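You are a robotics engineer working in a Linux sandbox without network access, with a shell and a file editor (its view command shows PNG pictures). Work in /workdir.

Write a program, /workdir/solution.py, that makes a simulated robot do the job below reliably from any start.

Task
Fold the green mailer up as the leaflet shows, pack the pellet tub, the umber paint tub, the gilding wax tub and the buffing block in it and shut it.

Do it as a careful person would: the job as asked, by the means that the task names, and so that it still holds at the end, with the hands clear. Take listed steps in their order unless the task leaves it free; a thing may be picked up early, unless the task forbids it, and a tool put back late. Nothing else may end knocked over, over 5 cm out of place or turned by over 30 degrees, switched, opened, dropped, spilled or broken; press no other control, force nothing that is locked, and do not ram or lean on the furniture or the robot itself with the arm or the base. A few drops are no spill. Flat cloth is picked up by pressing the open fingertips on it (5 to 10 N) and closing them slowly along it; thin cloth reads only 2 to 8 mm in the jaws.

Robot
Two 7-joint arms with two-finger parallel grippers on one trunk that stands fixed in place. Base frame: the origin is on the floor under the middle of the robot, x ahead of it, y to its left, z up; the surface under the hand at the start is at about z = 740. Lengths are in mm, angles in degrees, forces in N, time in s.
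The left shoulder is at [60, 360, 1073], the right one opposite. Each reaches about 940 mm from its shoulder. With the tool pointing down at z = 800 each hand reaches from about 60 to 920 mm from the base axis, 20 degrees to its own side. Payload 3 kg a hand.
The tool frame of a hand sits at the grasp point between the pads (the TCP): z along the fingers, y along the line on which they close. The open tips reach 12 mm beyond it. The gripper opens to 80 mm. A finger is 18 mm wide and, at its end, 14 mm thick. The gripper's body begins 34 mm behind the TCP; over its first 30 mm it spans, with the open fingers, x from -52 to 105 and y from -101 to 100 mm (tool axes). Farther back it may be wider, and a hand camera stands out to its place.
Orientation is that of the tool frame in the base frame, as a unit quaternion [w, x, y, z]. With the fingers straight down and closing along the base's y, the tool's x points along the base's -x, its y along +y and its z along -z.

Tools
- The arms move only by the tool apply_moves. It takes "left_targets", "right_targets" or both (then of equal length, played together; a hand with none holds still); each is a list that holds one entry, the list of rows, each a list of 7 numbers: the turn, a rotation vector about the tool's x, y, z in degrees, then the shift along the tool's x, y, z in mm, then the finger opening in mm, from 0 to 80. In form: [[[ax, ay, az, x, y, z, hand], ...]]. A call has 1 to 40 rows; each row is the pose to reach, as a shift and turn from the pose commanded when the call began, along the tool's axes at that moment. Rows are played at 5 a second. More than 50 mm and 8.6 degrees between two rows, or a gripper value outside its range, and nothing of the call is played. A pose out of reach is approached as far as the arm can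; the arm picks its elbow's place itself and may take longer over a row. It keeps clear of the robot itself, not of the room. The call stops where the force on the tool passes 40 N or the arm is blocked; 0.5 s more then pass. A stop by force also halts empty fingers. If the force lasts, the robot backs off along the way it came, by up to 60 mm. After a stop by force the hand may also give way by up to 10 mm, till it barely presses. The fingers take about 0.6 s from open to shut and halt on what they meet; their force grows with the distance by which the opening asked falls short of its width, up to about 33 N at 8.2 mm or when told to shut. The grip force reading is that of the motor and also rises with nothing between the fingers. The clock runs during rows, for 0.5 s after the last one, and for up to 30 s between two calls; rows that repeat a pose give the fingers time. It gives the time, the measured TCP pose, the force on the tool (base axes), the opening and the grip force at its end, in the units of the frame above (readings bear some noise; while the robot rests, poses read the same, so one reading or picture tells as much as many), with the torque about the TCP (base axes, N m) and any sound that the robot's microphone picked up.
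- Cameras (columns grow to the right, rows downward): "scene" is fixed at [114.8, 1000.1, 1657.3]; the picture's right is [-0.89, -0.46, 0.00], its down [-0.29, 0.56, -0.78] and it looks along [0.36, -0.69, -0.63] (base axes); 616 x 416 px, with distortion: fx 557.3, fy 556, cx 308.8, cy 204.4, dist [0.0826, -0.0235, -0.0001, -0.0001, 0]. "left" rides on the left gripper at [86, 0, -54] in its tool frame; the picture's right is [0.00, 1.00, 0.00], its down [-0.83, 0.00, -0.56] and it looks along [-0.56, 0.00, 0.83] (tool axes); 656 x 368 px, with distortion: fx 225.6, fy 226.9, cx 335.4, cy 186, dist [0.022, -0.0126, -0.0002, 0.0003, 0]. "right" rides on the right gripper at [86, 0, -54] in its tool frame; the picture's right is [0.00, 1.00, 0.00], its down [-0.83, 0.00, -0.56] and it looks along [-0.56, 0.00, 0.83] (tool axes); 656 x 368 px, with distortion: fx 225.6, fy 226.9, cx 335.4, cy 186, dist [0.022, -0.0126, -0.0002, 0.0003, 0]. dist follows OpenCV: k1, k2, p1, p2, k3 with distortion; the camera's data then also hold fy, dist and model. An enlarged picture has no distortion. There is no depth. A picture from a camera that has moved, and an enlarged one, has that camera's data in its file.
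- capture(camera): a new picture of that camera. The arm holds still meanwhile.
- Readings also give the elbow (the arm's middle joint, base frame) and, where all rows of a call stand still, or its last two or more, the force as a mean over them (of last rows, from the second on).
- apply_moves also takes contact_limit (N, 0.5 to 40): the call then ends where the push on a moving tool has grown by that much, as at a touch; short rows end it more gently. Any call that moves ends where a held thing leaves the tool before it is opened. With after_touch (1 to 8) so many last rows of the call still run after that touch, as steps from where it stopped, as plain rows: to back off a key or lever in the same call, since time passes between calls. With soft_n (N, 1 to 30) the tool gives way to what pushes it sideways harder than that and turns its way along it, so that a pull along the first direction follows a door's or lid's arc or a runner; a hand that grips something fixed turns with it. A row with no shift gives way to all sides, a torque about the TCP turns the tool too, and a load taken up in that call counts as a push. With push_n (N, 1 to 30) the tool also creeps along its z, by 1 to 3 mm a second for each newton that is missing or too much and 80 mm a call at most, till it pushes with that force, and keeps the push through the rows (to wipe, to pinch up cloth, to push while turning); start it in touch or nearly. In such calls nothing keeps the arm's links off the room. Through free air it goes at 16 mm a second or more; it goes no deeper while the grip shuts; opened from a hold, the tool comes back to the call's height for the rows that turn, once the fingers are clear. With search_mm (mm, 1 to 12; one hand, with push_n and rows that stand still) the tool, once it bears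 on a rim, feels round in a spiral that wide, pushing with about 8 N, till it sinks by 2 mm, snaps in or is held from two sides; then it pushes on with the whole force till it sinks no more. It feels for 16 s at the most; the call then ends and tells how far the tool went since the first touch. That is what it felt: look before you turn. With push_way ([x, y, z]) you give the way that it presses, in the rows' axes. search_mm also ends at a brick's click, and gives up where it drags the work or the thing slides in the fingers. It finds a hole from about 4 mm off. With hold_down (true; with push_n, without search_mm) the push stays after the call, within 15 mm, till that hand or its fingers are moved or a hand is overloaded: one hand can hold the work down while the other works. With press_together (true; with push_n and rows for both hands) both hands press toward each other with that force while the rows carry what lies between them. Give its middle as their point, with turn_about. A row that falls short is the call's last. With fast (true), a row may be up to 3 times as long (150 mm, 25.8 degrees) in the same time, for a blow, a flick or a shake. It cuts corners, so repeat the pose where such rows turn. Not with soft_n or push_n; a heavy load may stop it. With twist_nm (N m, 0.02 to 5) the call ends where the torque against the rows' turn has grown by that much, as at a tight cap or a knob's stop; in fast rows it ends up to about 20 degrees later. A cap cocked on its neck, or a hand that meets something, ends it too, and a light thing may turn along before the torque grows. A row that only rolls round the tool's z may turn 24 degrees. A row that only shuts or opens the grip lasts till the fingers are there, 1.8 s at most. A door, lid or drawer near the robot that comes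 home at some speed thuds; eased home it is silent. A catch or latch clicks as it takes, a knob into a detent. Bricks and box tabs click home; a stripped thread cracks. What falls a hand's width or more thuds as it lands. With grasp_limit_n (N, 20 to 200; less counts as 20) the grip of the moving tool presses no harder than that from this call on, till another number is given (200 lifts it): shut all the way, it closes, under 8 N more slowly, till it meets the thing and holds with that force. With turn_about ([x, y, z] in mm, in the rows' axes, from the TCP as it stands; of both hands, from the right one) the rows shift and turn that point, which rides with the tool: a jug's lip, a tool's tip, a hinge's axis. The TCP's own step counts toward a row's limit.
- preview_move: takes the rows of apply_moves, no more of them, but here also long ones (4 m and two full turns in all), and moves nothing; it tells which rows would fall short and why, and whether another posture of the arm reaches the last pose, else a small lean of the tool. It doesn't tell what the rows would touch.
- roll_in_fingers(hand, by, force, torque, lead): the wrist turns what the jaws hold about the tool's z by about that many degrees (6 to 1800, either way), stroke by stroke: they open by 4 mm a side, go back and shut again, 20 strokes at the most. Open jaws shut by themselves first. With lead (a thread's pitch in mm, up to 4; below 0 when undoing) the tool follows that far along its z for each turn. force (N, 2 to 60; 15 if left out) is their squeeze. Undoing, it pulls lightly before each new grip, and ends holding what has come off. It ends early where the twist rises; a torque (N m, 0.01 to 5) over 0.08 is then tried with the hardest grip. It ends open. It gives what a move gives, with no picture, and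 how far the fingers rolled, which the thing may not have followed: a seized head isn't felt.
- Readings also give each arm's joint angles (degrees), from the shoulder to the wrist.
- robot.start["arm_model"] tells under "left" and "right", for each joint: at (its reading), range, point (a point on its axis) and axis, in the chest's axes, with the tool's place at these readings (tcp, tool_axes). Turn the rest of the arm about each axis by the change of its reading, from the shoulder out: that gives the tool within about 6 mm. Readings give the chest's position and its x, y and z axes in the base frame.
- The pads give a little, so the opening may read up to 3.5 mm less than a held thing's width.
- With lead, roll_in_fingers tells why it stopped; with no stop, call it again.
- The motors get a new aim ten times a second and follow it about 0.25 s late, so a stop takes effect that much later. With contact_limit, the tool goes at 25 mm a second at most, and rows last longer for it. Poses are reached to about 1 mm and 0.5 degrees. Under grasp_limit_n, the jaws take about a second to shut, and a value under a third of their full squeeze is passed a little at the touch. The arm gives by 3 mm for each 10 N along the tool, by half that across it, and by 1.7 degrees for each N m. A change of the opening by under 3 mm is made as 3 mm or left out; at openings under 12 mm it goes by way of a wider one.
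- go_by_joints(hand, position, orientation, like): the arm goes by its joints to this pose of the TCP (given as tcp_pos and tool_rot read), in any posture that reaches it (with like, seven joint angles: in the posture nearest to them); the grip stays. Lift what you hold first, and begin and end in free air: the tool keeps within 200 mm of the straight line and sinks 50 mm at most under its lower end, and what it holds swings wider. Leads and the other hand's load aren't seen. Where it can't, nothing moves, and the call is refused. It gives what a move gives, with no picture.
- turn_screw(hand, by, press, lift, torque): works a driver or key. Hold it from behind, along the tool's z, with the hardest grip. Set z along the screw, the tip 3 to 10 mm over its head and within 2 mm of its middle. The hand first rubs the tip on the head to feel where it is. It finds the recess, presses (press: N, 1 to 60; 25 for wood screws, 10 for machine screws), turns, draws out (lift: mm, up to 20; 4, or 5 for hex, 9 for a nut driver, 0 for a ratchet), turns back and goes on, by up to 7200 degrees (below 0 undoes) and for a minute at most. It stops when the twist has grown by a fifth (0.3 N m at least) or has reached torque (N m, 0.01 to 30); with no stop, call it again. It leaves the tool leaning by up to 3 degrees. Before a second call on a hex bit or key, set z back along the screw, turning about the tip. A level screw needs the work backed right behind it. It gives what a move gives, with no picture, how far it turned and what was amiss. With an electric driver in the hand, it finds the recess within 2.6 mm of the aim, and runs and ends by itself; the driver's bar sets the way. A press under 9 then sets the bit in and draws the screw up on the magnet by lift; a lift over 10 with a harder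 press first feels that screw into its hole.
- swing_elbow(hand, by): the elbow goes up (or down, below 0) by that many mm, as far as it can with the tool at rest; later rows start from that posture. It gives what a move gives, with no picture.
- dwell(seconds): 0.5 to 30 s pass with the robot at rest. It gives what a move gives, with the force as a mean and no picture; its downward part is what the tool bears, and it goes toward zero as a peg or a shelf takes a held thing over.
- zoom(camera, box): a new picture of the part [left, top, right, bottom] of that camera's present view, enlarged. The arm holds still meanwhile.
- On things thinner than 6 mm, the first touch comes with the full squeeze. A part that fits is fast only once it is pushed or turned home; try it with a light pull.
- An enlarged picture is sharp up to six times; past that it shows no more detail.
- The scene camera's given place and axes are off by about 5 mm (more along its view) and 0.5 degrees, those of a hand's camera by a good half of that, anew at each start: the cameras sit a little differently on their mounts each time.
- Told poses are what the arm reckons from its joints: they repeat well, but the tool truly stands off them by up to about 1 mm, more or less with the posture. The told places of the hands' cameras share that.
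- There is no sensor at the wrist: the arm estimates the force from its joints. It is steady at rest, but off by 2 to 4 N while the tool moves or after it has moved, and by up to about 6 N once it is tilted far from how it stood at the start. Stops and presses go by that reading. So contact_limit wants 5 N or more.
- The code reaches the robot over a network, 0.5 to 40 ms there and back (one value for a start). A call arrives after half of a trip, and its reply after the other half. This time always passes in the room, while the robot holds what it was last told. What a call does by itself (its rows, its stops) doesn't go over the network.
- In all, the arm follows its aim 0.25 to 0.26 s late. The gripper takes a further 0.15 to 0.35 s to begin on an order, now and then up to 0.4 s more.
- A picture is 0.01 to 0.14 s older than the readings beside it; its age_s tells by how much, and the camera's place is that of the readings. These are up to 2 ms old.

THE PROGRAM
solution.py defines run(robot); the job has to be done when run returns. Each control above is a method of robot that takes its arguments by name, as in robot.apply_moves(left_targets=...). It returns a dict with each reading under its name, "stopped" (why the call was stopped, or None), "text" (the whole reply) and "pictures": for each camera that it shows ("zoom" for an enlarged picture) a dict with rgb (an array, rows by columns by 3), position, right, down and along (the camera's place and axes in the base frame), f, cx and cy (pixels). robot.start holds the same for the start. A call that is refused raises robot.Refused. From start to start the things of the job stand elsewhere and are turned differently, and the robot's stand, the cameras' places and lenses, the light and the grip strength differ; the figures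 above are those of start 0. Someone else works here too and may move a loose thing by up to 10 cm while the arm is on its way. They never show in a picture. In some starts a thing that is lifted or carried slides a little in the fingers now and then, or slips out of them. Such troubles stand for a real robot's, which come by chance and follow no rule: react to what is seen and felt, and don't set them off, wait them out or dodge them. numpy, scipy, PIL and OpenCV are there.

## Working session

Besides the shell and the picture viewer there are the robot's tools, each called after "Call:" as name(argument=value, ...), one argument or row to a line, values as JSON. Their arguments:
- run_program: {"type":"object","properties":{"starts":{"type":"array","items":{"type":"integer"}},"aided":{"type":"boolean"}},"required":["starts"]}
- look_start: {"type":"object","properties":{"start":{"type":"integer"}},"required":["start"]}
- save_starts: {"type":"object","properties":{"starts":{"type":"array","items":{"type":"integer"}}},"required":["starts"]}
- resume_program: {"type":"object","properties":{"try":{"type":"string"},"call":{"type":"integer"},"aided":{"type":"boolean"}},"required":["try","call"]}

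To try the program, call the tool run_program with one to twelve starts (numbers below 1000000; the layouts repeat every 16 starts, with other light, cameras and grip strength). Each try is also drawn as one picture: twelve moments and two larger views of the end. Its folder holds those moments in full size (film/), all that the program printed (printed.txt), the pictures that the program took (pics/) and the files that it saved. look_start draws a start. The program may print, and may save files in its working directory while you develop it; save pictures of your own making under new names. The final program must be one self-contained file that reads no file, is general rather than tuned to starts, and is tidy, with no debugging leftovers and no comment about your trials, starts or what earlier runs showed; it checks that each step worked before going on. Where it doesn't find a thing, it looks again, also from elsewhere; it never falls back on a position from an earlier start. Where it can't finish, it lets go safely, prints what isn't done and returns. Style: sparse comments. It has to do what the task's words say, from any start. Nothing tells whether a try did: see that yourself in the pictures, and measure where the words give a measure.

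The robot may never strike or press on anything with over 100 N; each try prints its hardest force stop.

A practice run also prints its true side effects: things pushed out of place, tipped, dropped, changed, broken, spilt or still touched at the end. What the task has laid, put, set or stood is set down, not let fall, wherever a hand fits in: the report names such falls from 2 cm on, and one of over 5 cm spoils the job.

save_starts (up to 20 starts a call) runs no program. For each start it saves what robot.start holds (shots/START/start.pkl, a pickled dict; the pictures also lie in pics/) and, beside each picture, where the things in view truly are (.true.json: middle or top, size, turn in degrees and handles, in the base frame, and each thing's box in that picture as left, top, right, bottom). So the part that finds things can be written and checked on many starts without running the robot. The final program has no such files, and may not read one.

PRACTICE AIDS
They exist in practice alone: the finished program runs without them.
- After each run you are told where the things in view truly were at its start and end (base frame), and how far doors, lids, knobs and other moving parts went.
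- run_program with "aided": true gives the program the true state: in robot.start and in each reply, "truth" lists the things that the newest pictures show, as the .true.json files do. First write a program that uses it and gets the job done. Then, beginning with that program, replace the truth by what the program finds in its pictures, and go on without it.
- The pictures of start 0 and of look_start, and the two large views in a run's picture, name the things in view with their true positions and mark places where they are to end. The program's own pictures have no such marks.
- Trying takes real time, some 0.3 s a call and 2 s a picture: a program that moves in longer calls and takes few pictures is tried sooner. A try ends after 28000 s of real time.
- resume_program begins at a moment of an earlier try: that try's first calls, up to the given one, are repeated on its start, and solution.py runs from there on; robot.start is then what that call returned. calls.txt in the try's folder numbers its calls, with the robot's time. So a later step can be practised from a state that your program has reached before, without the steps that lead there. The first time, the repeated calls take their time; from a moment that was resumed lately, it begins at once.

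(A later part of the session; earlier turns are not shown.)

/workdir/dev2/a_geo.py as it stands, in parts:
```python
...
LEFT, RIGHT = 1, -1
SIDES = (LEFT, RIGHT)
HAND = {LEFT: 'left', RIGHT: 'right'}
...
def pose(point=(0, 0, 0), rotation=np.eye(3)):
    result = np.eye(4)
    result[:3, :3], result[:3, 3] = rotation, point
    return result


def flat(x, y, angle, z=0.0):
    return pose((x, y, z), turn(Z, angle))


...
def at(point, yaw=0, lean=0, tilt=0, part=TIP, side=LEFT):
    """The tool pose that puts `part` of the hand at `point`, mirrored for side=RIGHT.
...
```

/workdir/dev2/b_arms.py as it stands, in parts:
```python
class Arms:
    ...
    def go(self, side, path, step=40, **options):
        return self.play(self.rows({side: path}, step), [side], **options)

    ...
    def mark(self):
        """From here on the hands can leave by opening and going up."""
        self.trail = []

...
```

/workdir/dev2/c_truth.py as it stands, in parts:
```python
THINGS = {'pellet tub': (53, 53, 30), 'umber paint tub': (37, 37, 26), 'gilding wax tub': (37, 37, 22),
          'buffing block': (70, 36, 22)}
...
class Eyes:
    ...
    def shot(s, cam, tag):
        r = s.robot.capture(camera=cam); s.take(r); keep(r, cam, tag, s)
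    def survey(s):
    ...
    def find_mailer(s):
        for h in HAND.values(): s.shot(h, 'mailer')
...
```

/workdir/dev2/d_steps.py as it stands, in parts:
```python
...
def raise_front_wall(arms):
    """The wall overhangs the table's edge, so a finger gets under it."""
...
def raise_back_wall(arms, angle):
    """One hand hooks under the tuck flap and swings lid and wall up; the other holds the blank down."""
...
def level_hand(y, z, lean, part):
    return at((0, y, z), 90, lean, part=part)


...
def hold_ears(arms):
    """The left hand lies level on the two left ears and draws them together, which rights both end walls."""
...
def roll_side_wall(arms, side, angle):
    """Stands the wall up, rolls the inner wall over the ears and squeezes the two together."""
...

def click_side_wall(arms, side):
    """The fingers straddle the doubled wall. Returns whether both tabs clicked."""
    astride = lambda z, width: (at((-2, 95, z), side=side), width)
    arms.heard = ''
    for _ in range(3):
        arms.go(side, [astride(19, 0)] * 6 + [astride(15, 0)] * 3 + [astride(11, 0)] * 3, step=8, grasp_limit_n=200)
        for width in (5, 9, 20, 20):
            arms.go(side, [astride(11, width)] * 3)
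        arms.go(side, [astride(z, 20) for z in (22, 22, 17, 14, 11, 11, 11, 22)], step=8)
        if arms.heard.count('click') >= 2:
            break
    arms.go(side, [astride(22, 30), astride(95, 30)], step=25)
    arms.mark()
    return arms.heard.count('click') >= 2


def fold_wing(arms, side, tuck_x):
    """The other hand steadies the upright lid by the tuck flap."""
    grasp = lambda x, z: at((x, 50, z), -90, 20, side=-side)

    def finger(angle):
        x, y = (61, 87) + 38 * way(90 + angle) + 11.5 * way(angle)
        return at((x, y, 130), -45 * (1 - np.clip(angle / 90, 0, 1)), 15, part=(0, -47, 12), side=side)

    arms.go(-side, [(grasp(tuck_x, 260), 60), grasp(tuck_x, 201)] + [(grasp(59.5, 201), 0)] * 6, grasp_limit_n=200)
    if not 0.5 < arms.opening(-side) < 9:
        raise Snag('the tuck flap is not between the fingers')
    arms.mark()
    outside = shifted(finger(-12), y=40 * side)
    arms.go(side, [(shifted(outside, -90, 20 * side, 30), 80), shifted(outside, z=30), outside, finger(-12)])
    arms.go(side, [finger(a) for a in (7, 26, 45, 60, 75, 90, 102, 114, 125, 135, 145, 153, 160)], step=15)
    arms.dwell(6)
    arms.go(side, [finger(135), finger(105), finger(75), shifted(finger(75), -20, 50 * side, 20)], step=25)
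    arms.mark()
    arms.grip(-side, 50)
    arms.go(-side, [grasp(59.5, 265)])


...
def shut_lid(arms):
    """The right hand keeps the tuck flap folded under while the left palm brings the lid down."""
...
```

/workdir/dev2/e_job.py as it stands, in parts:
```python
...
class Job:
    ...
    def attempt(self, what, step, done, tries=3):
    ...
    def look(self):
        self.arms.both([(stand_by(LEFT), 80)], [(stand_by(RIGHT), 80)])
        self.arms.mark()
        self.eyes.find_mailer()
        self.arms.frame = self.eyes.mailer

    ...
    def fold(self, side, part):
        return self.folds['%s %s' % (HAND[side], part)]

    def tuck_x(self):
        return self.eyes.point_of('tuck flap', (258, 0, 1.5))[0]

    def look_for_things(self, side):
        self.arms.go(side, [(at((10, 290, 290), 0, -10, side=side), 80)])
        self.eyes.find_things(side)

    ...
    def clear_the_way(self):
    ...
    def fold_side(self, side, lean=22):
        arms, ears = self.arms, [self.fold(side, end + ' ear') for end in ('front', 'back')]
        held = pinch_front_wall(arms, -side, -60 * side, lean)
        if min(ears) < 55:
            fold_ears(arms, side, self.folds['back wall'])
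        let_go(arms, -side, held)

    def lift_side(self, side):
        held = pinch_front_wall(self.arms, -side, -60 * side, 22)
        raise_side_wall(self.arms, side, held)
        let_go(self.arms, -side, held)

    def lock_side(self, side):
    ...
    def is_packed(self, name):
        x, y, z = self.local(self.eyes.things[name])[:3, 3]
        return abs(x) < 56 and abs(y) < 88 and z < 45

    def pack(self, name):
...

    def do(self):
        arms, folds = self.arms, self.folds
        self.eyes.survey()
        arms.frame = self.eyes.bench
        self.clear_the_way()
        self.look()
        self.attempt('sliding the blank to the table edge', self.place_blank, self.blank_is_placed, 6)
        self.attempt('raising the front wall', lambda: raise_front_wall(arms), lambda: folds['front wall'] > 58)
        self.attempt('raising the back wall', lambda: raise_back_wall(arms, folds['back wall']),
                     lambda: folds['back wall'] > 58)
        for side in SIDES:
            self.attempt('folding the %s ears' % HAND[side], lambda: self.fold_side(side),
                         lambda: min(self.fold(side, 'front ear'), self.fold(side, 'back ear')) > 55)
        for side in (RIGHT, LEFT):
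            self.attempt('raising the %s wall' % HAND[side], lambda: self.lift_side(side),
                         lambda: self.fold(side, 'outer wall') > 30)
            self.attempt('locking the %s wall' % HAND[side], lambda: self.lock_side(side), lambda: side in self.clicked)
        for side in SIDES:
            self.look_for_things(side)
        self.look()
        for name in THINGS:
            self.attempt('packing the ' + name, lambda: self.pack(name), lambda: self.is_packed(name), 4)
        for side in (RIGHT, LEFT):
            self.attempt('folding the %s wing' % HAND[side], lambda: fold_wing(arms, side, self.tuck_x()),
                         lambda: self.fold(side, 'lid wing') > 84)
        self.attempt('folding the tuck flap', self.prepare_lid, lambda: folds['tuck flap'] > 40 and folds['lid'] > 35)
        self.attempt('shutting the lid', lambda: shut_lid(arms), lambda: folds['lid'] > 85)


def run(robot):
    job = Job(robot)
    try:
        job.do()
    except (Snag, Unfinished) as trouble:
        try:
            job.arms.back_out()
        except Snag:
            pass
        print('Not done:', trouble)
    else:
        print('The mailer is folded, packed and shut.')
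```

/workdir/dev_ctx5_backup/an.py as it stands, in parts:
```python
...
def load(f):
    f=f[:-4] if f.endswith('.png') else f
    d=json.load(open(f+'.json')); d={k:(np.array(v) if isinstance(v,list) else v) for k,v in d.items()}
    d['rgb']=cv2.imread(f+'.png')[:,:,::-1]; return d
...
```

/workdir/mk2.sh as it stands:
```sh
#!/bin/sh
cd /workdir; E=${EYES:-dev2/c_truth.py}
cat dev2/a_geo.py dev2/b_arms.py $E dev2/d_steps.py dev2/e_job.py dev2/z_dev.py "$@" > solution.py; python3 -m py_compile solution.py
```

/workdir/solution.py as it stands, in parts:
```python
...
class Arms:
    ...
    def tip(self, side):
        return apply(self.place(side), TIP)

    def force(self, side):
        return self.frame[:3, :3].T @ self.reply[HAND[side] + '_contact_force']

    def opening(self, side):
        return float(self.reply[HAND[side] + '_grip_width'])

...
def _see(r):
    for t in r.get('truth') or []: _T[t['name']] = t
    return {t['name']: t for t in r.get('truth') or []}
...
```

```bash
cd /workdir && python3 - <<'E'
s=open('dev2/d_steps.py').read()
a=s.index("def click_side_wall"); b=s.index("def fold_wing")
s=s[:a]+'''def click_side_wall(arms, side):
    """The palm bears on the doubled wall while the fingers squeeze it. Returns whether both tabs clicked."""
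    astride = lambda z, width: (at((-2, 95, z), side=side), width)
    arms.heard = ''
    for z in (13, 11, 10, 13):
        arms.go(side, [astride(20, 14)] * 2 + [astride(z, 14)] * 3 + [astride(z, 0)] * 6, step=4, grasp_limit_n=200)
        arms.go(side, [astride(z, 20)] * 3)
        arms.go(side, [astride(height, 20) for height in (22, 22, 17, 14, 11, 11, 11, 22)], step=8)
        if arms.heard.count('click') >= 2:
            break
    arms.go(side, [astride(22, 30), astride(95, 30)], step=25)
    arms.mark()
    return arms.heard.count('click') >= 2


'''+s[b:]
open('dev2/d_steps.py','w').write(s)
s=open('dev2/e_job.py').read()
a=s.index("    def do(self):"); b=s.index("def run(robot)")
s=s[:a]+'''    def lay_out(self):
        self.eyes.survey()
        self.arms.frame = self.eyes.bench
        self.clear_the_way()
        self.look()
        self.attempt('sliding the blank to the table edge', self.place_blank, self.blank_is_placed, 6)

    def fold_box(self):
        arms, folds = self.arms, self.folds
        self.attempt('raising the front wall', lambda: raise_front_wall(arms), lambda: folds['front wall'] > 58)
        self.attempt('raising the back wall', lambda: raise_back_wall(arms, folds['back wall']),
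                     lambda: folds['back wall'] > 58)
        for side in SIDES:
            self.attempt('folding the %s ears' % HAND[side], lambda: self.fold_side(side),
                         lambda: min(self.fold(side, 'front ear'), self.fold(side, 'back ear')) > 55)
        for side in (RIGHT, LEFT):
            self.attempt('raising the %s wall' % HAND[side], lambda: self.lift_side(side),
                         lambda: self.fold(side, 'outer wall') > 30)
            self.attempt('locking the %s wall' % HAND[side], lambda: self.lock_side(side), lambda: side in self.clicked)

    def fill_box(self):
        for side in SIDES:
            self.look_for_things(side)
        self.look()
        for name in THINGS:
            self.attempt('packing the ' + name, lambda: self.pack(name), lambda: self.is_packed(name), 4)

    def close_box(self):
        arms, folds = self.arms, self.folds
        for side in (RIGHT, LEFT):
            self.attempt('folding the %s wing' % HAND[side], lambda: fold_wing(arms, side, self.tuck_x()),
                         lambda: self.fold(side, 'lid wing') > 84)
        self.attempt('folding the tuck flap', self.prepare_lid, lambda: folds['tuck flap'] > 40 and folds['lid'] > 35)
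        self.attempt('shutting the lid', lambda: shut_lid(arms), lambda: folds['lid'] > 85)

    def do(self):
        self.lay_out()
        self.fold_box()
        self.fill_box()
        self.close_box()


'''+s[b:]
open('dev2/e_job.py','w').write(s)
open('dev2/r_resume.py','w').write('''

def DEV(job):
    e = job.eyes; e.shot('scene', 'resume'); e.find_mailer(); job.arms.frame = e.mailer
    b = e.t['packing board']; e.bench = flat(*b['centre'][:2], b['yaw'] + 90, 749) @ pose((-151, 0, 0))
    job.clicked = {s for s in SIDES if job.fold(s, 'wall top') > 78 and job.fold(s, 'outer wall') > 80}
    if len(job.clicked) < 2: job.fold_box()
    if job.folds['tuck flap'] < 20 and job.fold(RIGHT, 'lid wing') < 20: job.fill_box()
    job.close_box()
''')
E
./mk2.sh dev2/r_resume.py; sed -n '124,130p' runs/056_start9/calls.txt | cut -c1-120
```

```text
124 270.1 s apply_moves
125 273.2 s apply_moves
126 273.2 s capture
127 273.3 s capture
128 280.2 s apply_moves
129 287.1 s apply_moves
130 290.7 s apply_moves
```

Call:
resume_program(
  try="runs/056_start9",
  call=127,
  aided=true,
)

```text
start 9: the program crashed; ended at 273 s after 3 calls; force stops 0; side effects: none; picture: runs/057_start9/film.png
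truly, at the start (base frame, mm): green mailer middle [548.0, 164.0, 750.0], turned -89.0 degrees; pellet tub middle [699.0, 447.0, 764.0], turned -168.0 degrees; green mailer inside top [552.0, 164.0, 752.0], turned -89.0 degrees; umber paint tub middle [690.0, -82.0, 762.0], turned 137.0 degrees; gilding wax tub middle [480.0, -99.0, 760.0], turned 167.0 degrees; buffing block middle [696.0, -161.0, 760.0], turned -86.0 degrees; green mailer left outer wall middle [545.0, 291.0, 750.0], turned to 0.0 degrees (shut 90.0, open 0.0); green mailer left front ear middle [458.0, 283.0, 750.0], turned to -0.0 degrees (shut 90.0, open 0.0); green mailer left wall top middle [544.0, 324.0, 750.0], turned to -0.0 degrees (shut 90.0, open 0.0); green mailer left inner wall middle [543.0, 355.0, 750.0], turned to -0.0 degrees (shut 90.0, open 0.0); green mailer front wall middle [460.0, 162.0, 750.0], turned to 0.0 degrees (shut 90.0, open 0.0); green mailer left back ear middle [632.0, 287.0, 750.0], turned to 0.0 degrees (shut 90.0, open 0.0); green mailer right inner wall middle [552.0, -28.0, 750.0], turned to -0.0 degrees (shut 90.0, open 0.0); green mailer back wall middle [636.0, 166.0, 750.0], turned to -0.0 degrees (shut 90.0, open 0.0); packing board middle [639.0, 166.0, 744.0], turned -89.0 degrees; green mailer right wall top middle [551.0, 4.0, 750.0], turned to -0.0 degrees (shut 90.0, open 0.0)
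truly, at the end (base frame, mm): green mailer middle [492.0, 166.0, 750.0], turned -88.0 degrees; pellet tub middle [675.0, 466.0, 764.0], turned -169.0 degrees; green mailer inside top [496.0, 166.0, 752.0], turned -88.0 degrees; umber paint tub middle [691.0, -82.0, 762.0], turned 137.0 degrees; gilding wax tub middle [556.0, -96.0, 760.0], turned 167.0 degrees; buffing block middle [696.0, -161.0, 760.0], turned -86.0 degrees; green mailer right inner wall middle [496.0, 4.0, 818.0], turned to 1.3 degrees (shut 90.0, open 0.0); green mailer right lid wing middle [589.0, 60.0, 862.0], turned to 0.8 degrees (shut 90.0, open 0.0); green mailer left lid wing middle [583.0, 277.0, 862.0], turned to 0.1 degrees (shut 90.0, open 0.0); green mailer tuck flap middle [611.0, 169.0, 939.0], turned to 0.0 degrees (shut 90.0, open 0.0); green mailer right wall top middle [496.0, 25.0, 794.0], turned to 1.3 degrees (shut 90.0, open 0.0); green mailer right front ear middle [454.0, 66.0, 784.0], turned to 80.0 degrees (shut 90.0, open 0.0); green mailer left front ear middle [448.0, 264.0, 784.0], turned to 80.4 degrees (shut 90.0, open 0.0); green mailer lid middle [586.0, 169.0, 860.0], turned to 0.2 degrees (shut 90.0, open 0.0); green mailer right outer wall middle [495.0, 47.0, 771.0], turned to 45.5 degrees (shut 90.0, open 0.0); green mailer right back ear middle [538.0, 67.0, 785.0], turned to 77.9 degrees (shut 90.0, open 0.0)
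truly, parts that move: green mailer left outer wall turns from 90 (shut) to 0 (open) degrees: 0 at the start, 0 to 1.5 on the way, 0.3 at the end; green mailer left front ear turns from 90 (shut) to 0 (open) degrees: -0 at the start, -0 to 138.9 on the way, 80.4 at the end; green mailer left wall top turns from 90 (shut) to 0 (open) degrees: -0 at the start, -0 to -0 on the way, -0 at the end; green mailer left inner wall turns from 90 (shut) to 0 (open) degrees: -0 at the start, -0 to -0 on the way, -0 at the end; green mailer front wall turns from 90 (shut) to 0 (open) degrees: 0 at the start, 0 to 128.6 on the way, 75.9 at the end; green mailer left back ear turns from 90 (shut) to 0 (open) degrees: 0 at the start, -1.2 to 136 on the way, 76.8 at the end; green mailer right inner wall turns from 90 (shut) to 0 (open) degrees: -0 at the start, -0 to 5.5 on the way, 1.3 at the end; green mailer back wall turns from 90 (shut) to 0 (open) degrees: -0 at the start, -0.4 to 86 on the way, 72.1 at the end
Traceback (most recent call last):
  File "solution.py", line 931, in run
    DEV(job) if 'DEV' in globals() else job.do()
    ~~~^^^^^
  File "solution.py", line 941, in DEV
    b = e.t['packing board']; e.bench = flat(*b['centre'][:2], b['yaw'] + 90, 749) @ pose((-151, 0, 0))
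        ~~~^^^^^^^^^^^^^^^^^
KeyError: 'packing board'
```

```bash
cd /workdir && sed -i "/b = e.t\['packing board'\]; e.bench/d" dev2/r_resume.py && ./mk2.sh dev2/r_resume.py
```

```text
(no output)
```

Call:
resume_program(
  try="runs/056_start9",
  call=127,
  aided=true,
)

```text
start 9: the program ran to its end; ended at 496 s after 83 calls; force stops 7, the hardest at 52 N; side effects: none; picture: runs/058_start9/film.png
truly, at the start (base frame, mm): green mailer middle [548.0, 164.0, 750.0], turned -89.0 degrees; pellet tub middle [699.0, 447.0, 764.0], turned -168.0 degrees; green mailer inside top [552.0, 164.0, 752.0], turned -89.0 degrees; umber paint tub middle [690.0, -82.0, 762.0], turned 137.0 degrees; gilding wax tub middle [480.0, -99.0, 760.0], turned 167.0 degrees; buffing block middle [696.0, -161.0, 760.0], turned -86.0 degrees; green mailer left outer wall middle [545.0, 291.0, 750.0], turned to 0.0 degrees (shut 90.0, open 0.0); green mailer left front ear middle [458.0, 283.0, 750.0], turned to -0.0 degrees (shut 90.0, open 0.0); green mailer left wall top middle [544.0, 324.0, 750.0], turned to -0.0 degrees (shut 90.0, open 0.0); green mailer left inner wall middle [543.0, 355.0, 750.0], turned to -0.0 degrees (shut 90.0, open 0.0); green mailer front wall middle [460.0, 162.0, 750.0], turned to 0.0 degrees (shut 90.0, open 0.0); green mailer left back ear middle [632.0, 287.0, 750.0], turned to 0.0 degrees (shut 90.0, open 0.0); green mailer right inner wall middle [552.0, -28.0, 750.0], turned to -0.0 degrees (shut 90.0, open 0.0); green mailer back wall middle [636.0, 166.0, 750.0], turned to -0.0 degrees (shut 90.0, open 0.0); packing board middle [639.0, 166.0, 744.0], turned -89.0 degrees; green mailer right wall top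 middle [551.0, 4.0, 750.0], turned to -0.0 degrees (shut 90.0, open 0.0)
truly, at the end (base frame, mm): green mailer middle [457.0, 124.0, 750.0], turned -83.0 degrees; pellet tub middle [675.0, 466.0, 764.0], turned -169.0 degrees; green mailer inside top [461.0, 124.0, 752.0], turned -83.0 degrees; umber paint tub middle [691.0, -82.0, 762.0], turned 137.0 degrees; gilding wax tub middle [558.0, -100.0, 760.0], turned 167.0 degrees; buffing block middle [696.0, -161.0, 760.0], turned -86.0 degrees; green mailer tuck flap middle [523.0, 131.0, 949.0], turned to 0.0 degrees (shut 90.0, open 0.0); green mailer left lid wing middle [507.0, 239.0, 867.0], turned to 0.2 degrees (shut 90.0, open 0.0); green mailer right lid wing middle [532.0, 23.0, 867.0], turned to 0.7 degrees (shut 90.0, open 0.0); green mailer lid middle [519.0, 131.0, 866.0], turned to -0.3 degrees (shut 90.0, open 0.0); green mailer right wall top middle [468.0, 29.0, 809.0], turned to 82.2 degrees (shut 90.0, open 0.0); green mailer left front ear middle [412.0, 218.0, 779.0], turned to 80.7 degrees (shut 90.0, open 0.0); green mailer left back ear middle [480.0, 230.0, 779.0], turned to 71.5 degrees (shut 90.0, open 0.0); green mailer right front ear middle [435.0, 25.0, 779.0], turned to 89.5 degrees (shut 90.0, open 0.0); green mailer right outer wall middle [468.0, 26.0, 780.0], turned to 89.6 degrees (shut 90.0, open 0.0); green mailer right inner wall middle [467.0, 33.0, 781.0], turned to 97.0 degrees (shut 90.0, open 0.0)
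truly, parts that move: green mailer left outer wall turns from 90 (shut) to 0 (open) degrees: 0 at the start, -0.4 to 26.7 on the way, 4.9 at the end; green mailer left front ear turns from 90 (shut) to 0 (open) degrees: -0 at the start, -0 to 112 on the way, 80.7 at the end; green mailer left wall top turns from 90 (shut) to 0 (open) degrees: -0 at the start, -1.4 to 12.7 on the way, -0.5 at the end; green mailer left inner wall turns from 90 (shut) to 0 (open) degrees: -0 at the start, -1.1 to 0.6 on the way, -0.2 at the end; green mailer front wall turns from 90 (shut) to 0 (open) degrees: 0 at the start, 0 to 91.3 on the way, 89.3 at the end; green mailer left back ear turns from 90 (shut) to 0 (open) degrees: 0 at the start, 0 to 76.7 on the way, 71.5 at the end; green mailer right inner wall turns from 90 (shut) to 0 (open) degrees: -0 at the start, -0.6 to 102.8 on the way, 97 at the end; green mailer back wall turns from 90 (shut) to 0 (open) degrees: -0 at the start, -0 to 88.1 on the way, 88.1 at the end
raising the front wall: stopped in row 7 (right hand): the force on the tool passed its limit at 48 N (the readings are from after the stop); the commanded pose is now the measured one
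locking the right wall: stopped in row 5 (right hand): the force on the tool passed its limit at 42 N (the readings are from after the stop); the commanded pose is now the measured one
raising the left wall: the right hand cannot get there
raising the left wall: the right hand cannot get there
raising the left wall: the right hand cannot get there
Not done: raising the left wall at call 83
```

```bash
cd /workdir && cat runs/058_start9/log.txt | cut -c1-250
```

```text
4 raise_front_wall:313 M[-52,-77,57] y3 t69 buf[192,-334,11] wax[55,-264,11] BW=69 LBE=77 LFE=80 RFE=80 pel[193,293,15] pai[190,-255,13] l[17,20,22]F[0,1,2]w80 r[-139,-170,200]F[-2,0,0]w0
5 raise_front_wall:314 M[-51,-77,57] y3 t69 l[18,18,5]F[-3,0,18]w80
6 raise_front_wall:316 M[-51,-77,57] y3 t69 FW=76 l[18,19,5]F[-3,-2,18]w80 r[-148,-26,-20]F[-1,-1,-1]w0
7 raise_front_wall:317 M[-36,-76,59] y5 t76 BW=76 FW=74 r[-48,-19,46]F[-5,-3,4]w0  >> stopped in row 20 (right hand): the force on the tool passed its limit at 43 N
8 raise_front_wall:317 M[-31,-76,59] y7 t76 LFE=77 l[27,23,6]F[6,1,0]w80 r[-46,-19,46]F[-7,-4,3]w0  >> stopped in row 7 (right hand): the force on the tool passed its limit at 48 N
9 back_out:222 M[-28,-77,59] y7 t76 l[29,23,6]F[6,1,0]w80 r[-44,-19,46]F[-7,-4,4]w0  >> stopped in row 3 (right hand): the force on the tool passed its limit at 45 N
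10 back_out:222 M[-40,-81,56] y8 t67 BW=67 FW=77 LOW=3 l[20,19,5]F[7,6,17]w79 r[-141,-145,185]F[0,1,0]w0
11 back_out:222 M[-40,-81,56] y8 t67 l[20,19,5]F[7,5,17]w79 r[-139,-169,201]F[-1,-1,0]w0
12 back_out:226 M[-40,-81,56] y8 t67 l[20,19,5]F[7,4,16]w80 r[-138,-168,200]F[-1,1,0]w40
13 back_out:227 M[-42,-82,56] y8 t67 LOW=1 l[18,18,124]F[1,-1,-1]w80 r[-135,-168,240]F[-1,-1,0]w40
14 look:674 M[-42,-82,56] y8 t67 RBE=78 ROW=45 l[-62,178,330]F[1,0,-1]w80 r[-56,-178,329]F[-1,-1,-1]w80
17 hold_ears:432 M[1,-73,37] y-6 t37 l[-3,89,76]F[1,0,1]w76
18 hold_ears:437 M[3,-74,27] y-9 t25 wax[72,-198,11] l[-2,90,56]F[1,-1,2]w40
19 roll_side_wall:459 M[-1,-45,1] y-6 ROW=36 r[-5,-216,38]F[1,1,0]w50
20 roll_side_wall:460 M[2,-20,3] y-7 t1 LFE=79 ROW=62 r[-3,-143,93]F[-1,0,0]w50
21 roll_side_wall:461 M[2,-4,2] y-7 LFE=110 RBE=91 RFE=92 ROW=91 RWT=2 r[0,-78,78]F[-2,0,2]w50  >> stopped in row 7 (right hand): the force on the tool passed its limit at 42 N
22 roll_side_wall:461 M[2,-1,2] y-7 LFE=112 RBE=89 RFE=89 ROW=89 l[0,90,58]F[1,0,1]w40 r[0,-78,79]F[0,0,1]w50  >> stopped in row 5 (right hand): the force on the tool passed its limit at 42 N
23 back_out:222 M[5,-22,1] y-3 FW=72 LBE=70 LFE=81 l[0,90,58]F[0,-1,1]w40 r[-31,-97,329]F[0,1,1]w80
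24 back_out:226 M[5,-22,1] y-3 l[0,90,58]F[0,-1,2]w40 r[-31,-97,329]F[0,1,1]w80
25 back_out:227 M[5,-22,1] y-3 l[0,90,177]F[1,-1,-1]w40 r[-30,-98,329]F[-2,1,1]w80
26 look:674 M[5,-22,1] y-3 RBE=78 RFE=80 ROW=36 RWT=-1 l[-60,180,330]F[1,-1,-1]w80 r[-59,-182,329]F[-1,2,0]w80
29 hold_ears:432 M[0,0,1] y0 l[0,90,77]F[2,1,1]w76
30 hold_ears:437 M[0,0,1] y0 BW=86 FW=91 l[1,90,61]F[1,1,20]w39
31 roll_side_wall:459 M[0,0,2] y0 l[1,90,61]F[2,0,20]w39 r[-5,-222,22]F[1,-1,0]w50
32 roll_side_wall:460 M[0,0,2] y0 RFE=89 RIW=3 ROW=85 RWT=3 l[1,90,61]F[1,0,18]w39 r[-5,-143,93]F[1,0,0]w50
33 roll_side_wall:461 M[0,0,1] y0 RBE=90 RIW=11 ROW=90 RWT=79 l[1,90,61]F[1,0,19]w39 r[-5,-79,62]F[-1,-1,1]w50
34 roll_side_wall:462 M[0,0,1] y0 RIW=44 RWT=98 l[0,90,61]F[0,1,19]w38 r[-5,-86,21]F[0,1,2]w50
35 roll_side_wall:463 M[0,0,2] y0 RIW=63 l[0,90,62]F[1,0,19]w38 r[-6,-88,19]F[-1,5,0]w24
36 click_side_wall:471 M[2,-2,1] y1 LBE=67 LFE=77 RIW=99 RWT=72 l[1,89,61]F[2,-1,18]w39 r[-3,-94,19]F[-7,-5,19]w15
37 click_side_wall:472 M[2,-1,2] y1 RIW=96 RWT=74 l[1,90,62]F[1,1,18]w39 r[-2,-94,20]F[0,2,0]w20
38 click_side_wall:473 M[2,-1,2] y1 t1 RIW=94 RWT=76 l[1,90,61]F[1,2,19]w39 r[-2,-94,22]F[1,2,0]w21
39 click_side_wall:471 M[2,-2,1] y1 LBE=65 LFE=75 RIW=99 RWT=73 l[1,90,61]F[2,0,18]w39 r[-1,-94,17]F[-4,-2,14]w15
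40 click_side_wall:472 M[2,-1,2] y1 RIW=103 RWT=76 l[1,90,61]F[1,1,19]w39 r[-2,-97,17]F[0,0,0]w20
41 click_side_wall:473 M[2,-1,2] y1 RIW=97 RWT=82 l[1,90,61]F[0,0,18]w38 r[-2,-94,21]F[-1,-1,0]w20  >> heard: click,click
42 click_side_wall:476 M[2,-1,1] y1 l[1,90,61]F[0,1,18]w38 r[-2,-95,94]F[0,1,-1]w30
43 lock_side:801 M[2,-1,1] y1 BW=87 l[1,90,61]F[0,3,19]w38 r[-39,-221,199]F[1,1,1]w30
44 leave_level:443 M[1,-2,1] y1 LFE=74 l[-50,240,220]F[0,0,-1]w40
45 look:674 M[1,-2,1] y1 LBE=63 l[-59,180,330]F[-1,0,-1]w80 r[-59,-182,329]F[2,-1,0]w80
48 pinch_front_wall:326 M[-1,1,2] y0 r[-59,-60,33]F[0,0,0]w3
49 raise_side_wall:405 M[-1,1,2] y0 l[-6,190,18]F[1,0,2]w0
50 raise_side_wall:406 M[-1,1,2] y0 l[-5,189,6]F[-1,-1,17]w0
51 raise_side_wall:407 M[0,22,70] y0 t34 FW=88 LBE=65 LFE=76 LOW=21 LWT=13 l[-4,191,6]F[1,4,15]w0 r[-60,-10,131]F[-8,-18,14]w3  >> right hand out of reach: row 9 (row 9: joint 1 at its end (1 is at the shoulder); short by 10.0 mm and 3.0 degrees)
52 back_out:222 M[1,4,2] y-1 FW=90 l[-57,184,330]F[-1,0,-1]w80 r[-59,-54,33]F[2,1,12]w3
53 back_out:226 M[1,4,1] y0 l[-57,184,330]F[-1,0,-1]w80 r[-59,-54,33]F[2,0,0]w40
54 back_out:227 M[1,4,1] y0 l[-56,184,330]F[-1,0,0]w80 r[-58,-50,148]F[1,-1,0]w40
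55 look:674 M[1,4,1] y0 l[-60,180,330]F[0,0,0]w80 r[-58,-178,325]F[0,0,0]w80
58 pinch_front_wall:326 M[1,0,2] y0 r[-59,-56,29]F[-1,-2,1]w3
59 raise_side_wall:405 M[0,0,2] y0 LOW=4 LWT=-0 l[-4,190,17]F[0,1,1]w0
60 raise_side_wall:406 M[0,0,2] y0 LOW=0 l[-5,189,5]F[-1,0,15]w0
61 raise_side_wall:407 M[2,18,61] y0 t32 FW=88 LBE=68 LFE=78 LOW=24 LWT=8 l[-4,191,5]F[2,3,15]w0 r[-59,-15,114]F[-8,-15,10]w3  >> right hand out of reach: row 8 (row 8: the arm would meet the other arm; short by 12.0 mm and 4.0 degrees)
62 back_out:222 M[2,18,60] y0 t32 l[-4,191,5]F[2,3,15]w0 r[-59,-15,113]F[-7,-14,9]w3  >> right hand out of reach: row 1 (row 1: the arm would meet the other arm; short by 6.0 mm and 2.0 degrees)
63 back_out:226 M[2,31,1] y-1 LFE=84 LOW=0 LWT=-0 l[-1,187,17]F[0,3,3]w74 r[-60,-15,115]F[-1,-1,0]w40  >> stopped in row 1 (left hand): the force on the tool passed its limit at 45 N
64 back_out:226 M[1,29,1] y-1 l[-31,183,172]F[-1,0,-1]w80 r[-59,-15,114]F[-2,-2,1]w40
65 back_out:226 M[1,29,1] y-1 l[-60,180,329]F[1,2,0]w80 r[-59,-15,113]F[-1,0,1]w40
66 back_out:226 M[1,29,1] y-1 l[-60,180,329]F[1,2,0]w80 r[-59,-14,113]F[-1,0,1]w40
67 back_out:227 M[1,29,1] y-1 l[-60,184,328]F[1,0,1]w80 r[-59,-14,234]F[0,0,1]w40
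68 look:674 M[1,29,1] y-1 LFE=81 l[-60,184,329]F[0,1,0]w80 r[-60,-179,330]F[-1,-1,1]w80
71 pinch_front_wall:326 M[1,0,2] y0 FW=90 r[-59,-59,34]F[2,0,3]w3
72 raise_side_wall:405 M[0,0,1] y0 LOW=5 l[-5,189,17]F[1,0,0]w0
73 raise_side_wall:406 M[0,-1,1] y0 LOW=0 l[-5,190,5]F[-3,0,22]w0
74 raise_side_wall:407 M[1,14,57] y0 t31 LBE=72 LOW=26 LWT=4 l[-5,190,5]F[-3,1,21]w0 r[-60,-20,116]F[-4,-7,3]w3  >> right hand out of reach: row 8 (row 8: joint 1 at its end (1 is at the shoulder); short by 15.0 mm and 5.0 degrees)
75 back_out:222 M[1,14,57] y0 t31 l[-5,190,5]F[-3,1,21]w0 r[-59,-20,116]F[-3,-6,2]w3  >> right hand out of reach: row 1 (row 1: joint 1 at its end (1 is at the shoulder); short by 8.0 mm and 2.0 degrees)
76 back_out:226 M[1,31,1] y-1 LOW=0 LWT=-0 l[-3,188,16]F[-1,-12,27]w77 r[-60,-21,116]F[0,0,0]w40
77 back_out:227 M[1,33,1] y-1 LFE=83 l[-3,189,17]F[-1,-2,6]w79 r[-58,-19,117]F[1,0,-1]w40  >> stopped in row 2 (left hand): the force on the tool passed its limit at 52 N
78 back_out:227 M[1,31,1] y0 l[-31,171,171]F[2,0,0]w80 r[-60,-21,127]F[-1,0,0]w40
79 back_out:227 M[1,31,1] y0 LFE=81 LOW=5 l[-14,182,166]F[0,-2,1]w80 r[-61,-22,216]F[-2,0,1]w40
80 back_out:227 M[1,31,1] y0 l[-3,187,133]F[0,0,2]w80 r[-60,-22,236]F[-1,-1,0]w40
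81 look:674 M[1,31,1] y0 l[-60,183,328]F[1,1,-2]w80 r[-61,-181,330]F[0,1,2]w80
```

```bash
cd /workdir && cat > res.py <<'E'
"""res.py run call [file]: build solution.py for a resume, with the truth known at that moment."""
import sys, pickle, glob, subprocess, re
run, call = glob.glob('runs/%03d_*' % int(sys.argv[1]))[0], int(sys.argv[2])
T = {}
try:
    for d in pickle.load(open(run + '/data.pkl', 'rb')):
        if d['call'] + int(sys.argv[4] if len(sys.argv) > 4 else 0) <= call: T = d['truth']
except FileNotFoundError: pass
open('dev2/q_state.py', 'w').write('\n_T.update(%r)\n' % T)
subprocess.run(['./mk2.sh', 'dev2/q_state.py', sys.argv[3] if len(sys.argv) > 3 else 'dev2/r_resume.py'])
print(run, len(T))
E
cat > dev2/x1.py <<'E'

def DEV(job):
    a, e = job.arms, job.eyes; a.frame = e.mailer; side = RIGHT
    e.shot('scene', 'x'); e.shot('right', 'x'); e.shot('left', 'x'); a.frame = e.mailer
    astride = lambda z, width, y=95: (at((-2, y, z), side=side), width)
    def show(tag):
        _see(a.reply); g = lambda n: _T['green mailer right ' + n]['now']
        print(tag, 'OW %.1f WT %.1f IW %.1f' % (g('outer wall'), g('wall top'), g('inner wall')), 'sum %.1f' % (g('outer wall') + g('wall top') + g('inner wall')),
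              np.round(a.tip(side), 1), np.round(a.force(side)), 'w %.1f g %.1f' % (a.opening(side), a.reply['right_grip_force']), a.heard)
    for w in (6,):
        a.go(side, [astride(19, 20)] * 2 + [astride(19, w)] * 6, step=8, grasp_limit_n=200); show('sq %s' % w)
        for z in (17, 15, 13, 11, 9, 7):
            a.go(side, [astride(z, w)] * 3); show(z)
        a.go(side, [astride(19, w)] * 3); show('up')
        a.go(side, [astride(19, 20)] * 3); show('open')
E
python3 res.py 56 134 dev2/x1.py
```

```text
runs/056_start9 23
```

Call:
resume_program(
  try="runs/056_start9",
  call=134,
  aided=true,
)

```text
start 9: the program ran to its end; ended at 311 s after 12 calls; force stops 0; side effects: kit box left front ear is still touched; kit box left back ear is still touched; kit box right inner is still touched; picture: runs/059_start9/film.png
truly, at the start (base frame, mm): green mailer middle [548.0, 164.0, 750.0], turned -89.0 degrees; pellet tub middle [699.0, 447.0, 764.0], turned -168.0 degrees; green mailer inside top [552.0, 164.0, 752.0], turned -89.0 degrees; umber paint tub middle [690.0, -82.0, 762.0], turned 137.0 degrees; gilding wax tub middle [480.0, -99.0, 760.0], turned 167.0 degrees; buffing block middle [696.0, -161.0, 760.0], turned -86.0 degrees; green mailer left outer wall middle [545.0, 291.0, 750.0], turned to 0.0 degrees (shut 90.0, open 0.0); green mailer left front ear middle [458.0, 283.0, 750.0], turned to -0.0 degrees (shut 90.0, open 0.0); green mailer left wall top middle [544.0, 324.0, 750.0], turned to -0.0 degrees (shut 90.0, open 0.0); green mailer left inner wall middle [543.0, 355.0, 750.0], turned to -0.0 degrees (shut 90.0, open 0.0); green mailer front wall middle [460.0, 162.0, 750.0], turned to 0.0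 degrees (shut 90.0, open 0.0); green mailer left back ear middle [632.0, 287.0, 750.0], turned to 0.0 degrees (shut 90.0, open 0.0); green mailer right inner wall middle [552.0, -28.0, 750.0], turned to -0.0 degrees (shut 90.0, open 0.0); green mailer back wall middle [636.0, 166.0, 750.0], turned to -0.0 degrees (shut 90.0, open 0.0); packing board middle [639.0, 166.0, 744.0], turned -89.0 degrees; green mailer right wall top middle [551.0, 4.0, 750.0], turned to -0.0 degrees (shut 90.0, open 0.0)
truly, at the end (base frame, mm): green mailer middle [493.0, 165.0, 751.0], turned -88.0 degrees; pellet tub middle [675.0, 466.0, 764.0], turned -169.0 degrees; green mailer inside top [497.0, 165.0, 752.0], turned -88.0 degrees; umber paint tub middle [691.0, -82.0, 762.0], turned 137.0 degrees; gilding wax tub middle [556.0, -96.0, 760.0], turned 167.0 degrees; buffing block middle [696.0, -161.0, 760.0], turned -86.0 degrees; green mailer right outer wall middle [496.0, 66.0, 780.0], turned to 89.5 degrees (shut 90.0, open 0.0); green mailer right inner wall middle [496.0, 77.0, 783.0], turned to 106.7 degrees (shut 90.0, open 0.0); green mailer right front ear middle [464.0, 69.0, 778.0], turned to 89.5 degrees (shut 90.0, open 0.0); green mailer right wall top middle [496.0, 69.0, 810.0], turned to 64.9 degrees (shut 90.0, open 0.0); green mailer left front ear middle [457.0, 264.0, 778.0], turned to 77.3 degrees (shut 90.0, open 0.0); green mailer left back ear middle [523.0, 268.0, 778.0], turned to 74.8 degrees (shut 90.0, open 0.0); green mailer left outer wall middle [489.0, 292.0, 751.0], turned to 0.5 degrees (shut 90.0, open 0.0); green mailer left lid wing middle [547.0, 275.0, 867.0], turned to 0.1 degrees (shut 90.0, open 0.0); green mailer right lid wing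 middle [553.0, 58.0, 867.0], turned to 0.8 degrees (shut 90.0, open 0.0); green mailer front wall middle [435.0, 163.0, 779.0], turned to 91.5 degrees (shut 90.0, open 0.0)
truly, parts that move: green mailer left outer wall turns from 90 (shut) to 0 (open) degrees: 0 at the start, 0 to 0.5 on the way, 0.5 at the end; green mailer left front ear turns from 90 (shut) to 0 (open) degrees: -0 at the start, -0 to 80.5 on the way, 77.3 at the end; green mailer left wall top turns from 90 (shut) to 0 (open) degrees: -0 at the start, -0 to -0 on the way, -0 at the end; green mailer left inner wall turns from 90 (shut) to 0 (open) degrees: -0 at the start, -0 to -0 on the way, -0 at the end; green mailer front wall turns from 90 (shut) to 0 (open) degrees: 0 at the start, 0 to 92.3 on the way, 91.5 at the end; green mailer left back ear turns from 90 (shut) to 0 (open) degrees: 0 at the start, 0 to 76.8 on the way, 74.8 at the end; green mailer right inner wall turns from 90 (shut) to 0 (open) degrees: -0 at the start, -0 to 111.2 on the way, 106.7 at the end; green mailer back wall turns from 90 (shut) to 0 (open) degrees: -0 at the start, -0 to 91.1 on the way, 91.1 at the end
sq 6 OW 90.0 WT 68.9 IW 111.1 sum 270.0 [ -1.7 -96.2  19. ] [ 0. -2.  1.] w 9.2 g 19.5 
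17 OW 90.0 WT 68.9 IW 111.1 sum 270.0 [ -1.6 -96.2  18.9] [-3. -3.  5.] w 9.2 g 19.2 
15 OW 90.0 WT 68.9 IW 111.2 sum 270.1 [ -1.5 -96.1  18.9] [-4. -6. 11.] w 9.2 g 19.8 
13 OW 90.0 WT 68.8 IW 111.2 sum 270.0 [ -1.5 -96.1  18.9] [-6. -7. 15.] w 9.2 g 19.1 
11 OW 90.0 WT 68.8 IW 111.2 sum 270.0 [ -1.4 -96.1  18.9] [-6. -5. 18.] w 9.2 g 18.5 
9 OW 90.0 WT 68.8 IW 111.2 sum 270.0 [ -1.3 -96.1  18.7] [-7. -6. 23.] w 9.2 g 19.4 
7 OW 90.0 WT 68.9 IW 111.1 sum 270.0 [ -1. -96.  17.] [-4. -7. 25.] w 9.2 g 11.1 
up OW 90.0 WT 68.7 IW 111.2 sum 269.9 [ -0.9 -95.8  18.6] [2. 0. 2.] w 9.2 g 11.3 
open OW 89.5 WT 64.9 IW 106.7 sum 261.1 [ -1.3 -95.5  18.7] [-1.  4.  1.] w 20.6 g 0.9 
DONE
```

```bash
cd /workdir && cat > dev2/x1.py <<'E'

def DEV(job):
    a, e = job.arms, job.eyes; a.frame = e.mailer; side = RIGHT
    e.shot('scene', 'x'); e.shot('right', 'x'); e.shot('left', 'x'); a.frame = e.mailer
    astride = lambda z, width, y=95: (at((-2, y, z), side=side), width)
    def show(tag, s=RIGHT):
        _see(a.reply); g = lambda n: _T['green mailer ' + n]['now']
        print(tag, 'FW %.1f BW %.1f OW %.1f WT %.1f IW %.1f' % (g('front wall'), g('back wall'), g('right outer wall'), g('right wall top'), g('right inner wall')), 'sum %.1f' % (g('right outer wall') + g('right wall top') + g('right inner wall')),
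              np.round(a.tip(s), 1), np.round(a.force(s)), 'w %.1f g %.1f' % (a.opening(s), a.reply[HAND[s] + '_grip_force']), a.heard)
    spot = lambda z, y=101: level_hand(y, z, -78, (-9, 0, 3))
    hold_ears(a); show('hold', LEFT)
    a.go(LEFT, [(spot(54), 46)] * 4); show('ease', LEFT)
    roll_side_wall(a, side, 46); show('roll'); show('L', LEFT)
    for w in (5,):
        a.go(side, [astride(19, 20)] * 2 + [astride(19, w)] * 6, step=8, grasp_limit_n=200); show('sq %s' % w)
        for z in (15, 12, 9, 7):
            a.go(side, [astride(z, w)] * 3); show(z)
        a.go(side, [astride(19, w)] * 3); show('up')
        a.go(side, [astride(19, 20)] * 3); show('open')
        a.go(side, [astride(z, 20) for z in (17, 14, 11, 11, 11)]); show('press')
E
python3 res.py 56 127 dev2/x1.py
```

```text
runs/056_start9 23
```

Call:
resume_program(
  try="runs/056_start9",
  call=127,
  aided=true,
)

```text
start 9: the program ran to its end; ended at 312 s after 19 calls; force stops 0; side effects: kit box left front ear is still touched; kit box left back ear is still touched; kit box right roll is still touched; picture: runs/060_start9/film.png
truly, at the start (base frame, mm): green mailer middle [548.0, 164.0, 750.0], turned -89.0 degrees; pellet tub middle [699.0, 447.0, 764.0], turned -168.0 degrees; green mailer inside top [552.0, 164.0, 752.0], turned -89.0 degrees; umber paint tub middle [690.0, -82.0, 762.0], turned 137.0 degrees; gilding wax tub middle [480.0, -99.0, 760.0], turned 167.0 degrees; buffing block middle [696.0, -161.0, 760.0], turned -86.0 degrees; green mailer left outer wall middle [545.0, 291.0, 750.0], turned to 0.0 degrees (shut 90.0, open 0.0); green mailer left front ear middle [458.0, 283.0, 750.0], turned to -0.0 degrees (shut 90.0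, open 0.0); green mailer left wall top middle [544.0, 324.0, 750.0], turned to -0.0 degrees (shut 90.0, open 0.0); green mailer left inner wall middle [543.0, 355.0, 750.0], turned to -0.0 degrees (shut 90.0, open 0.0); green mailer front wall middle [460.0, 162.0, 750.0], turned to 0.0 degrees (shut 90.0, open 0.0); green mailer left back ear middle [632.0, 287.0, 750.0], turned to 0.0 degrees (shut 90.0, open 0.0); green mailer right inner wall middle [552.0, -28.0, 750.0], turned to -0.0 degrees (shut 90.0, open 0.0); green mailer back wall middle [636.0, 166.0, 750.0], turned to -0.0 degrees (shut 90.0, open 0.0); packing board middle [639.0, 166.0, 744.0], turned -89.0 degrees; green mailer right wall top middle [551.0, 4.0, 750.0], turned to -0.0 degrees (shut 90.0, open 0.0)
truly, at the end (base frame, mm): green mailer middle [494.0, 164.0, 750.0], turned -88.0 degrees; pellet tub middle [675.0, 466.0, 764.0], turned -169.0 degrees; green mailer inside top [498.0, 164.0, 752.0], turned -88.0 degrees; gilding wax tub middle [556.0, -96.0, 760.0], turned 167.0 degrees; buffing block middle [696.0, -161.0, 760.0], turned -86.0 degrees; green mailer right inner wall middle [497.0, 73.0, 781.0], turned to 98.3 degrees (shut 90.0, open 0.0); green mailer right outer wall middle [497.0, 66.0, 780.0], turned to 90.3 degrees (shut 90.0, open 0.0); green mailer right front ear middle [465.0, 68.0, 778.0], turned to 89.8 degrees (shut 90.0, open 0.0); green mailer right wall top middle [497.0, 70.0, 809.0], turned to 80.9 degrees (shut 90.0, open 0.0); green mailer right back ear middle [531.0, 70.0, 779.0], turned to 89.8 degrees (shut 90.0, open 0.0); green mailer left front ear middle [455.0, 266.0, 778.0], turned to 72.0 degrees (shut 90.0, open 0.0); green mailer left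 back ear middle [524.0, 268.0, 779.0], turned to 72.9 degrees (shut 90.0, open 0.0); green mailer left outer wall middle [488.0, 291.0, 751.0], turned to 0.7 degrees (shut 90.0, open 0.0); green mailer left lid wing middle [550.0, 275.0, 867.0], turned to 0.1 degrees (shut 90.0, open 0.0); green mailer left wall top middle [487.0, 324.0, 751.0], turned to -0.0 degrees (shut 90.0, open 0.0); green mailer left inner wall middle [486.0, 355.0, 752.0], turned to -0.0 degrees (shut 90.0, open 0.0)
truly, parts that move: green mailer left outer wall turns from 90 (shut) to 0 (open) degrees: 0 at the start, 0 to 0.7 on the way, 0.7 at the end; green mailer left front ear turns from 90 (shut) to 0 (open) degrees: -0 at the start, -0 to 80.7 on the way, 72 at the end; green mailer left wall top turns from 90 (shut) to 0 (open) degrees: -0 at the start, -0 to -0 on the way, -0 at the end; green mailer left inner wall turns from 90 (shut) to 0 (open) degrees: -0 at the start, -0 to -0 on the way, -0 at the end; green mailer front wall turns from 90 (shut) to 0 (open) degrees: 0 at the start, 0 to 92.3 on the way, 89.9 at the end; green mailer left back ear turns from 90 (shut) to 0 (open) degrees: 0 at the start, 0 to 78.3 on the way, 72.9 at the end; green mailer right inner wall turns from 90 (shut) to 0 (open) degrees: -0 at the start, -0 to 104.3 on the way, 98.3 at the end; green mailer back wall turns from 90 (shut) to 0 (open) degrees: -0 at the start, -0 to 91.2 on the way, 87.9 at the end
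hold FW 92.3 BW 91.2 OW 45.5 WT 1.3 IW 1.3 sum 48.1 [-1.2 91.3 60.9] [-1. -0. 19.] w 40.1 g 0.1 
ease FW 89.6 BW 87.9 OW 45.5 WT 1.3 IW 1.3 sum 48.1 [-0.7 90.7 62.6] [-0. -1. 13.] w 45.6 g 0.2 
roll FW 89.9 BW 87.9 OW 89.0 WT 97.8 IW 62.5 sum 249.3 [ -4.5 -89.3  19.3] [ 0.  7. -0.] w 23.9 g 5.2 
L FW 89.9 BW 87.9 OW 89.0 WT 97.8 IW 62.5 sum 249.3 [-0.6 89.6 63. ] [ 2. -4. 11.] w 45.6 g 0.0 
sq 5 FW 89.9 BW 87.9 OW 90.4 WT 70.1 IW 103.4 sum 263.9 [ -0.9 -96.   21.2] [-4. -2.  5.] w 13.2 g 17.6 
15 FW 89.9 BW 87.9 OW 90.3 WT 76.0 IW 104.3 sum 270.6 [ -0.1 -97.   20.4] [-2. -4. 14.] w 9.4 g 14.4 
12 FW 89.9 BW 87.9 OW 90.4 WT 79.8 IW 100.5 sum 270.7 [ -0.1 -96.7  19. ] [-4. -6. 16.] w 9.4 g 18.0  click, click
9 FW 89.9 BW 87.9 OW 90.4 WT 79.8 IW 100.5 sum 270.7 [  0.2 -97.   18.2] [-6. -7. 22.] w 9.4 g 18.7  click, click
7 FW 89.9 BW 87.9 OW 90.4 WT 79.9 IW 100.5 sum 270.8 [  0.7 -96.7  16.1] [-4. -7. 22.] w 9.4 g 18.3  click, click
up FW 89.9 BW 87.9 OW 89.7 WT 79.9 IW 100.5 sum 270.1 [ -1.2 -96.8  18.4] [ 2. -3. -2.] w 9.4 g 17.8  click, click
open FW 89.9 BW 87.9 OW 89.6 WT 80.0 IW 99.2 sum 268.8 [ -0.9 -95.6  19.5] [1. 1. 0.] w 20.4 g 0.1  click, click
press FW 89.9 BW 87.9 OW 90.3 WT 80.9 IW 98.3 sum 269.5 [ -0.8 -93.9  15.7] [-4.  2. 11.] w 20.4 g 0.0  click, click
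DONE
```

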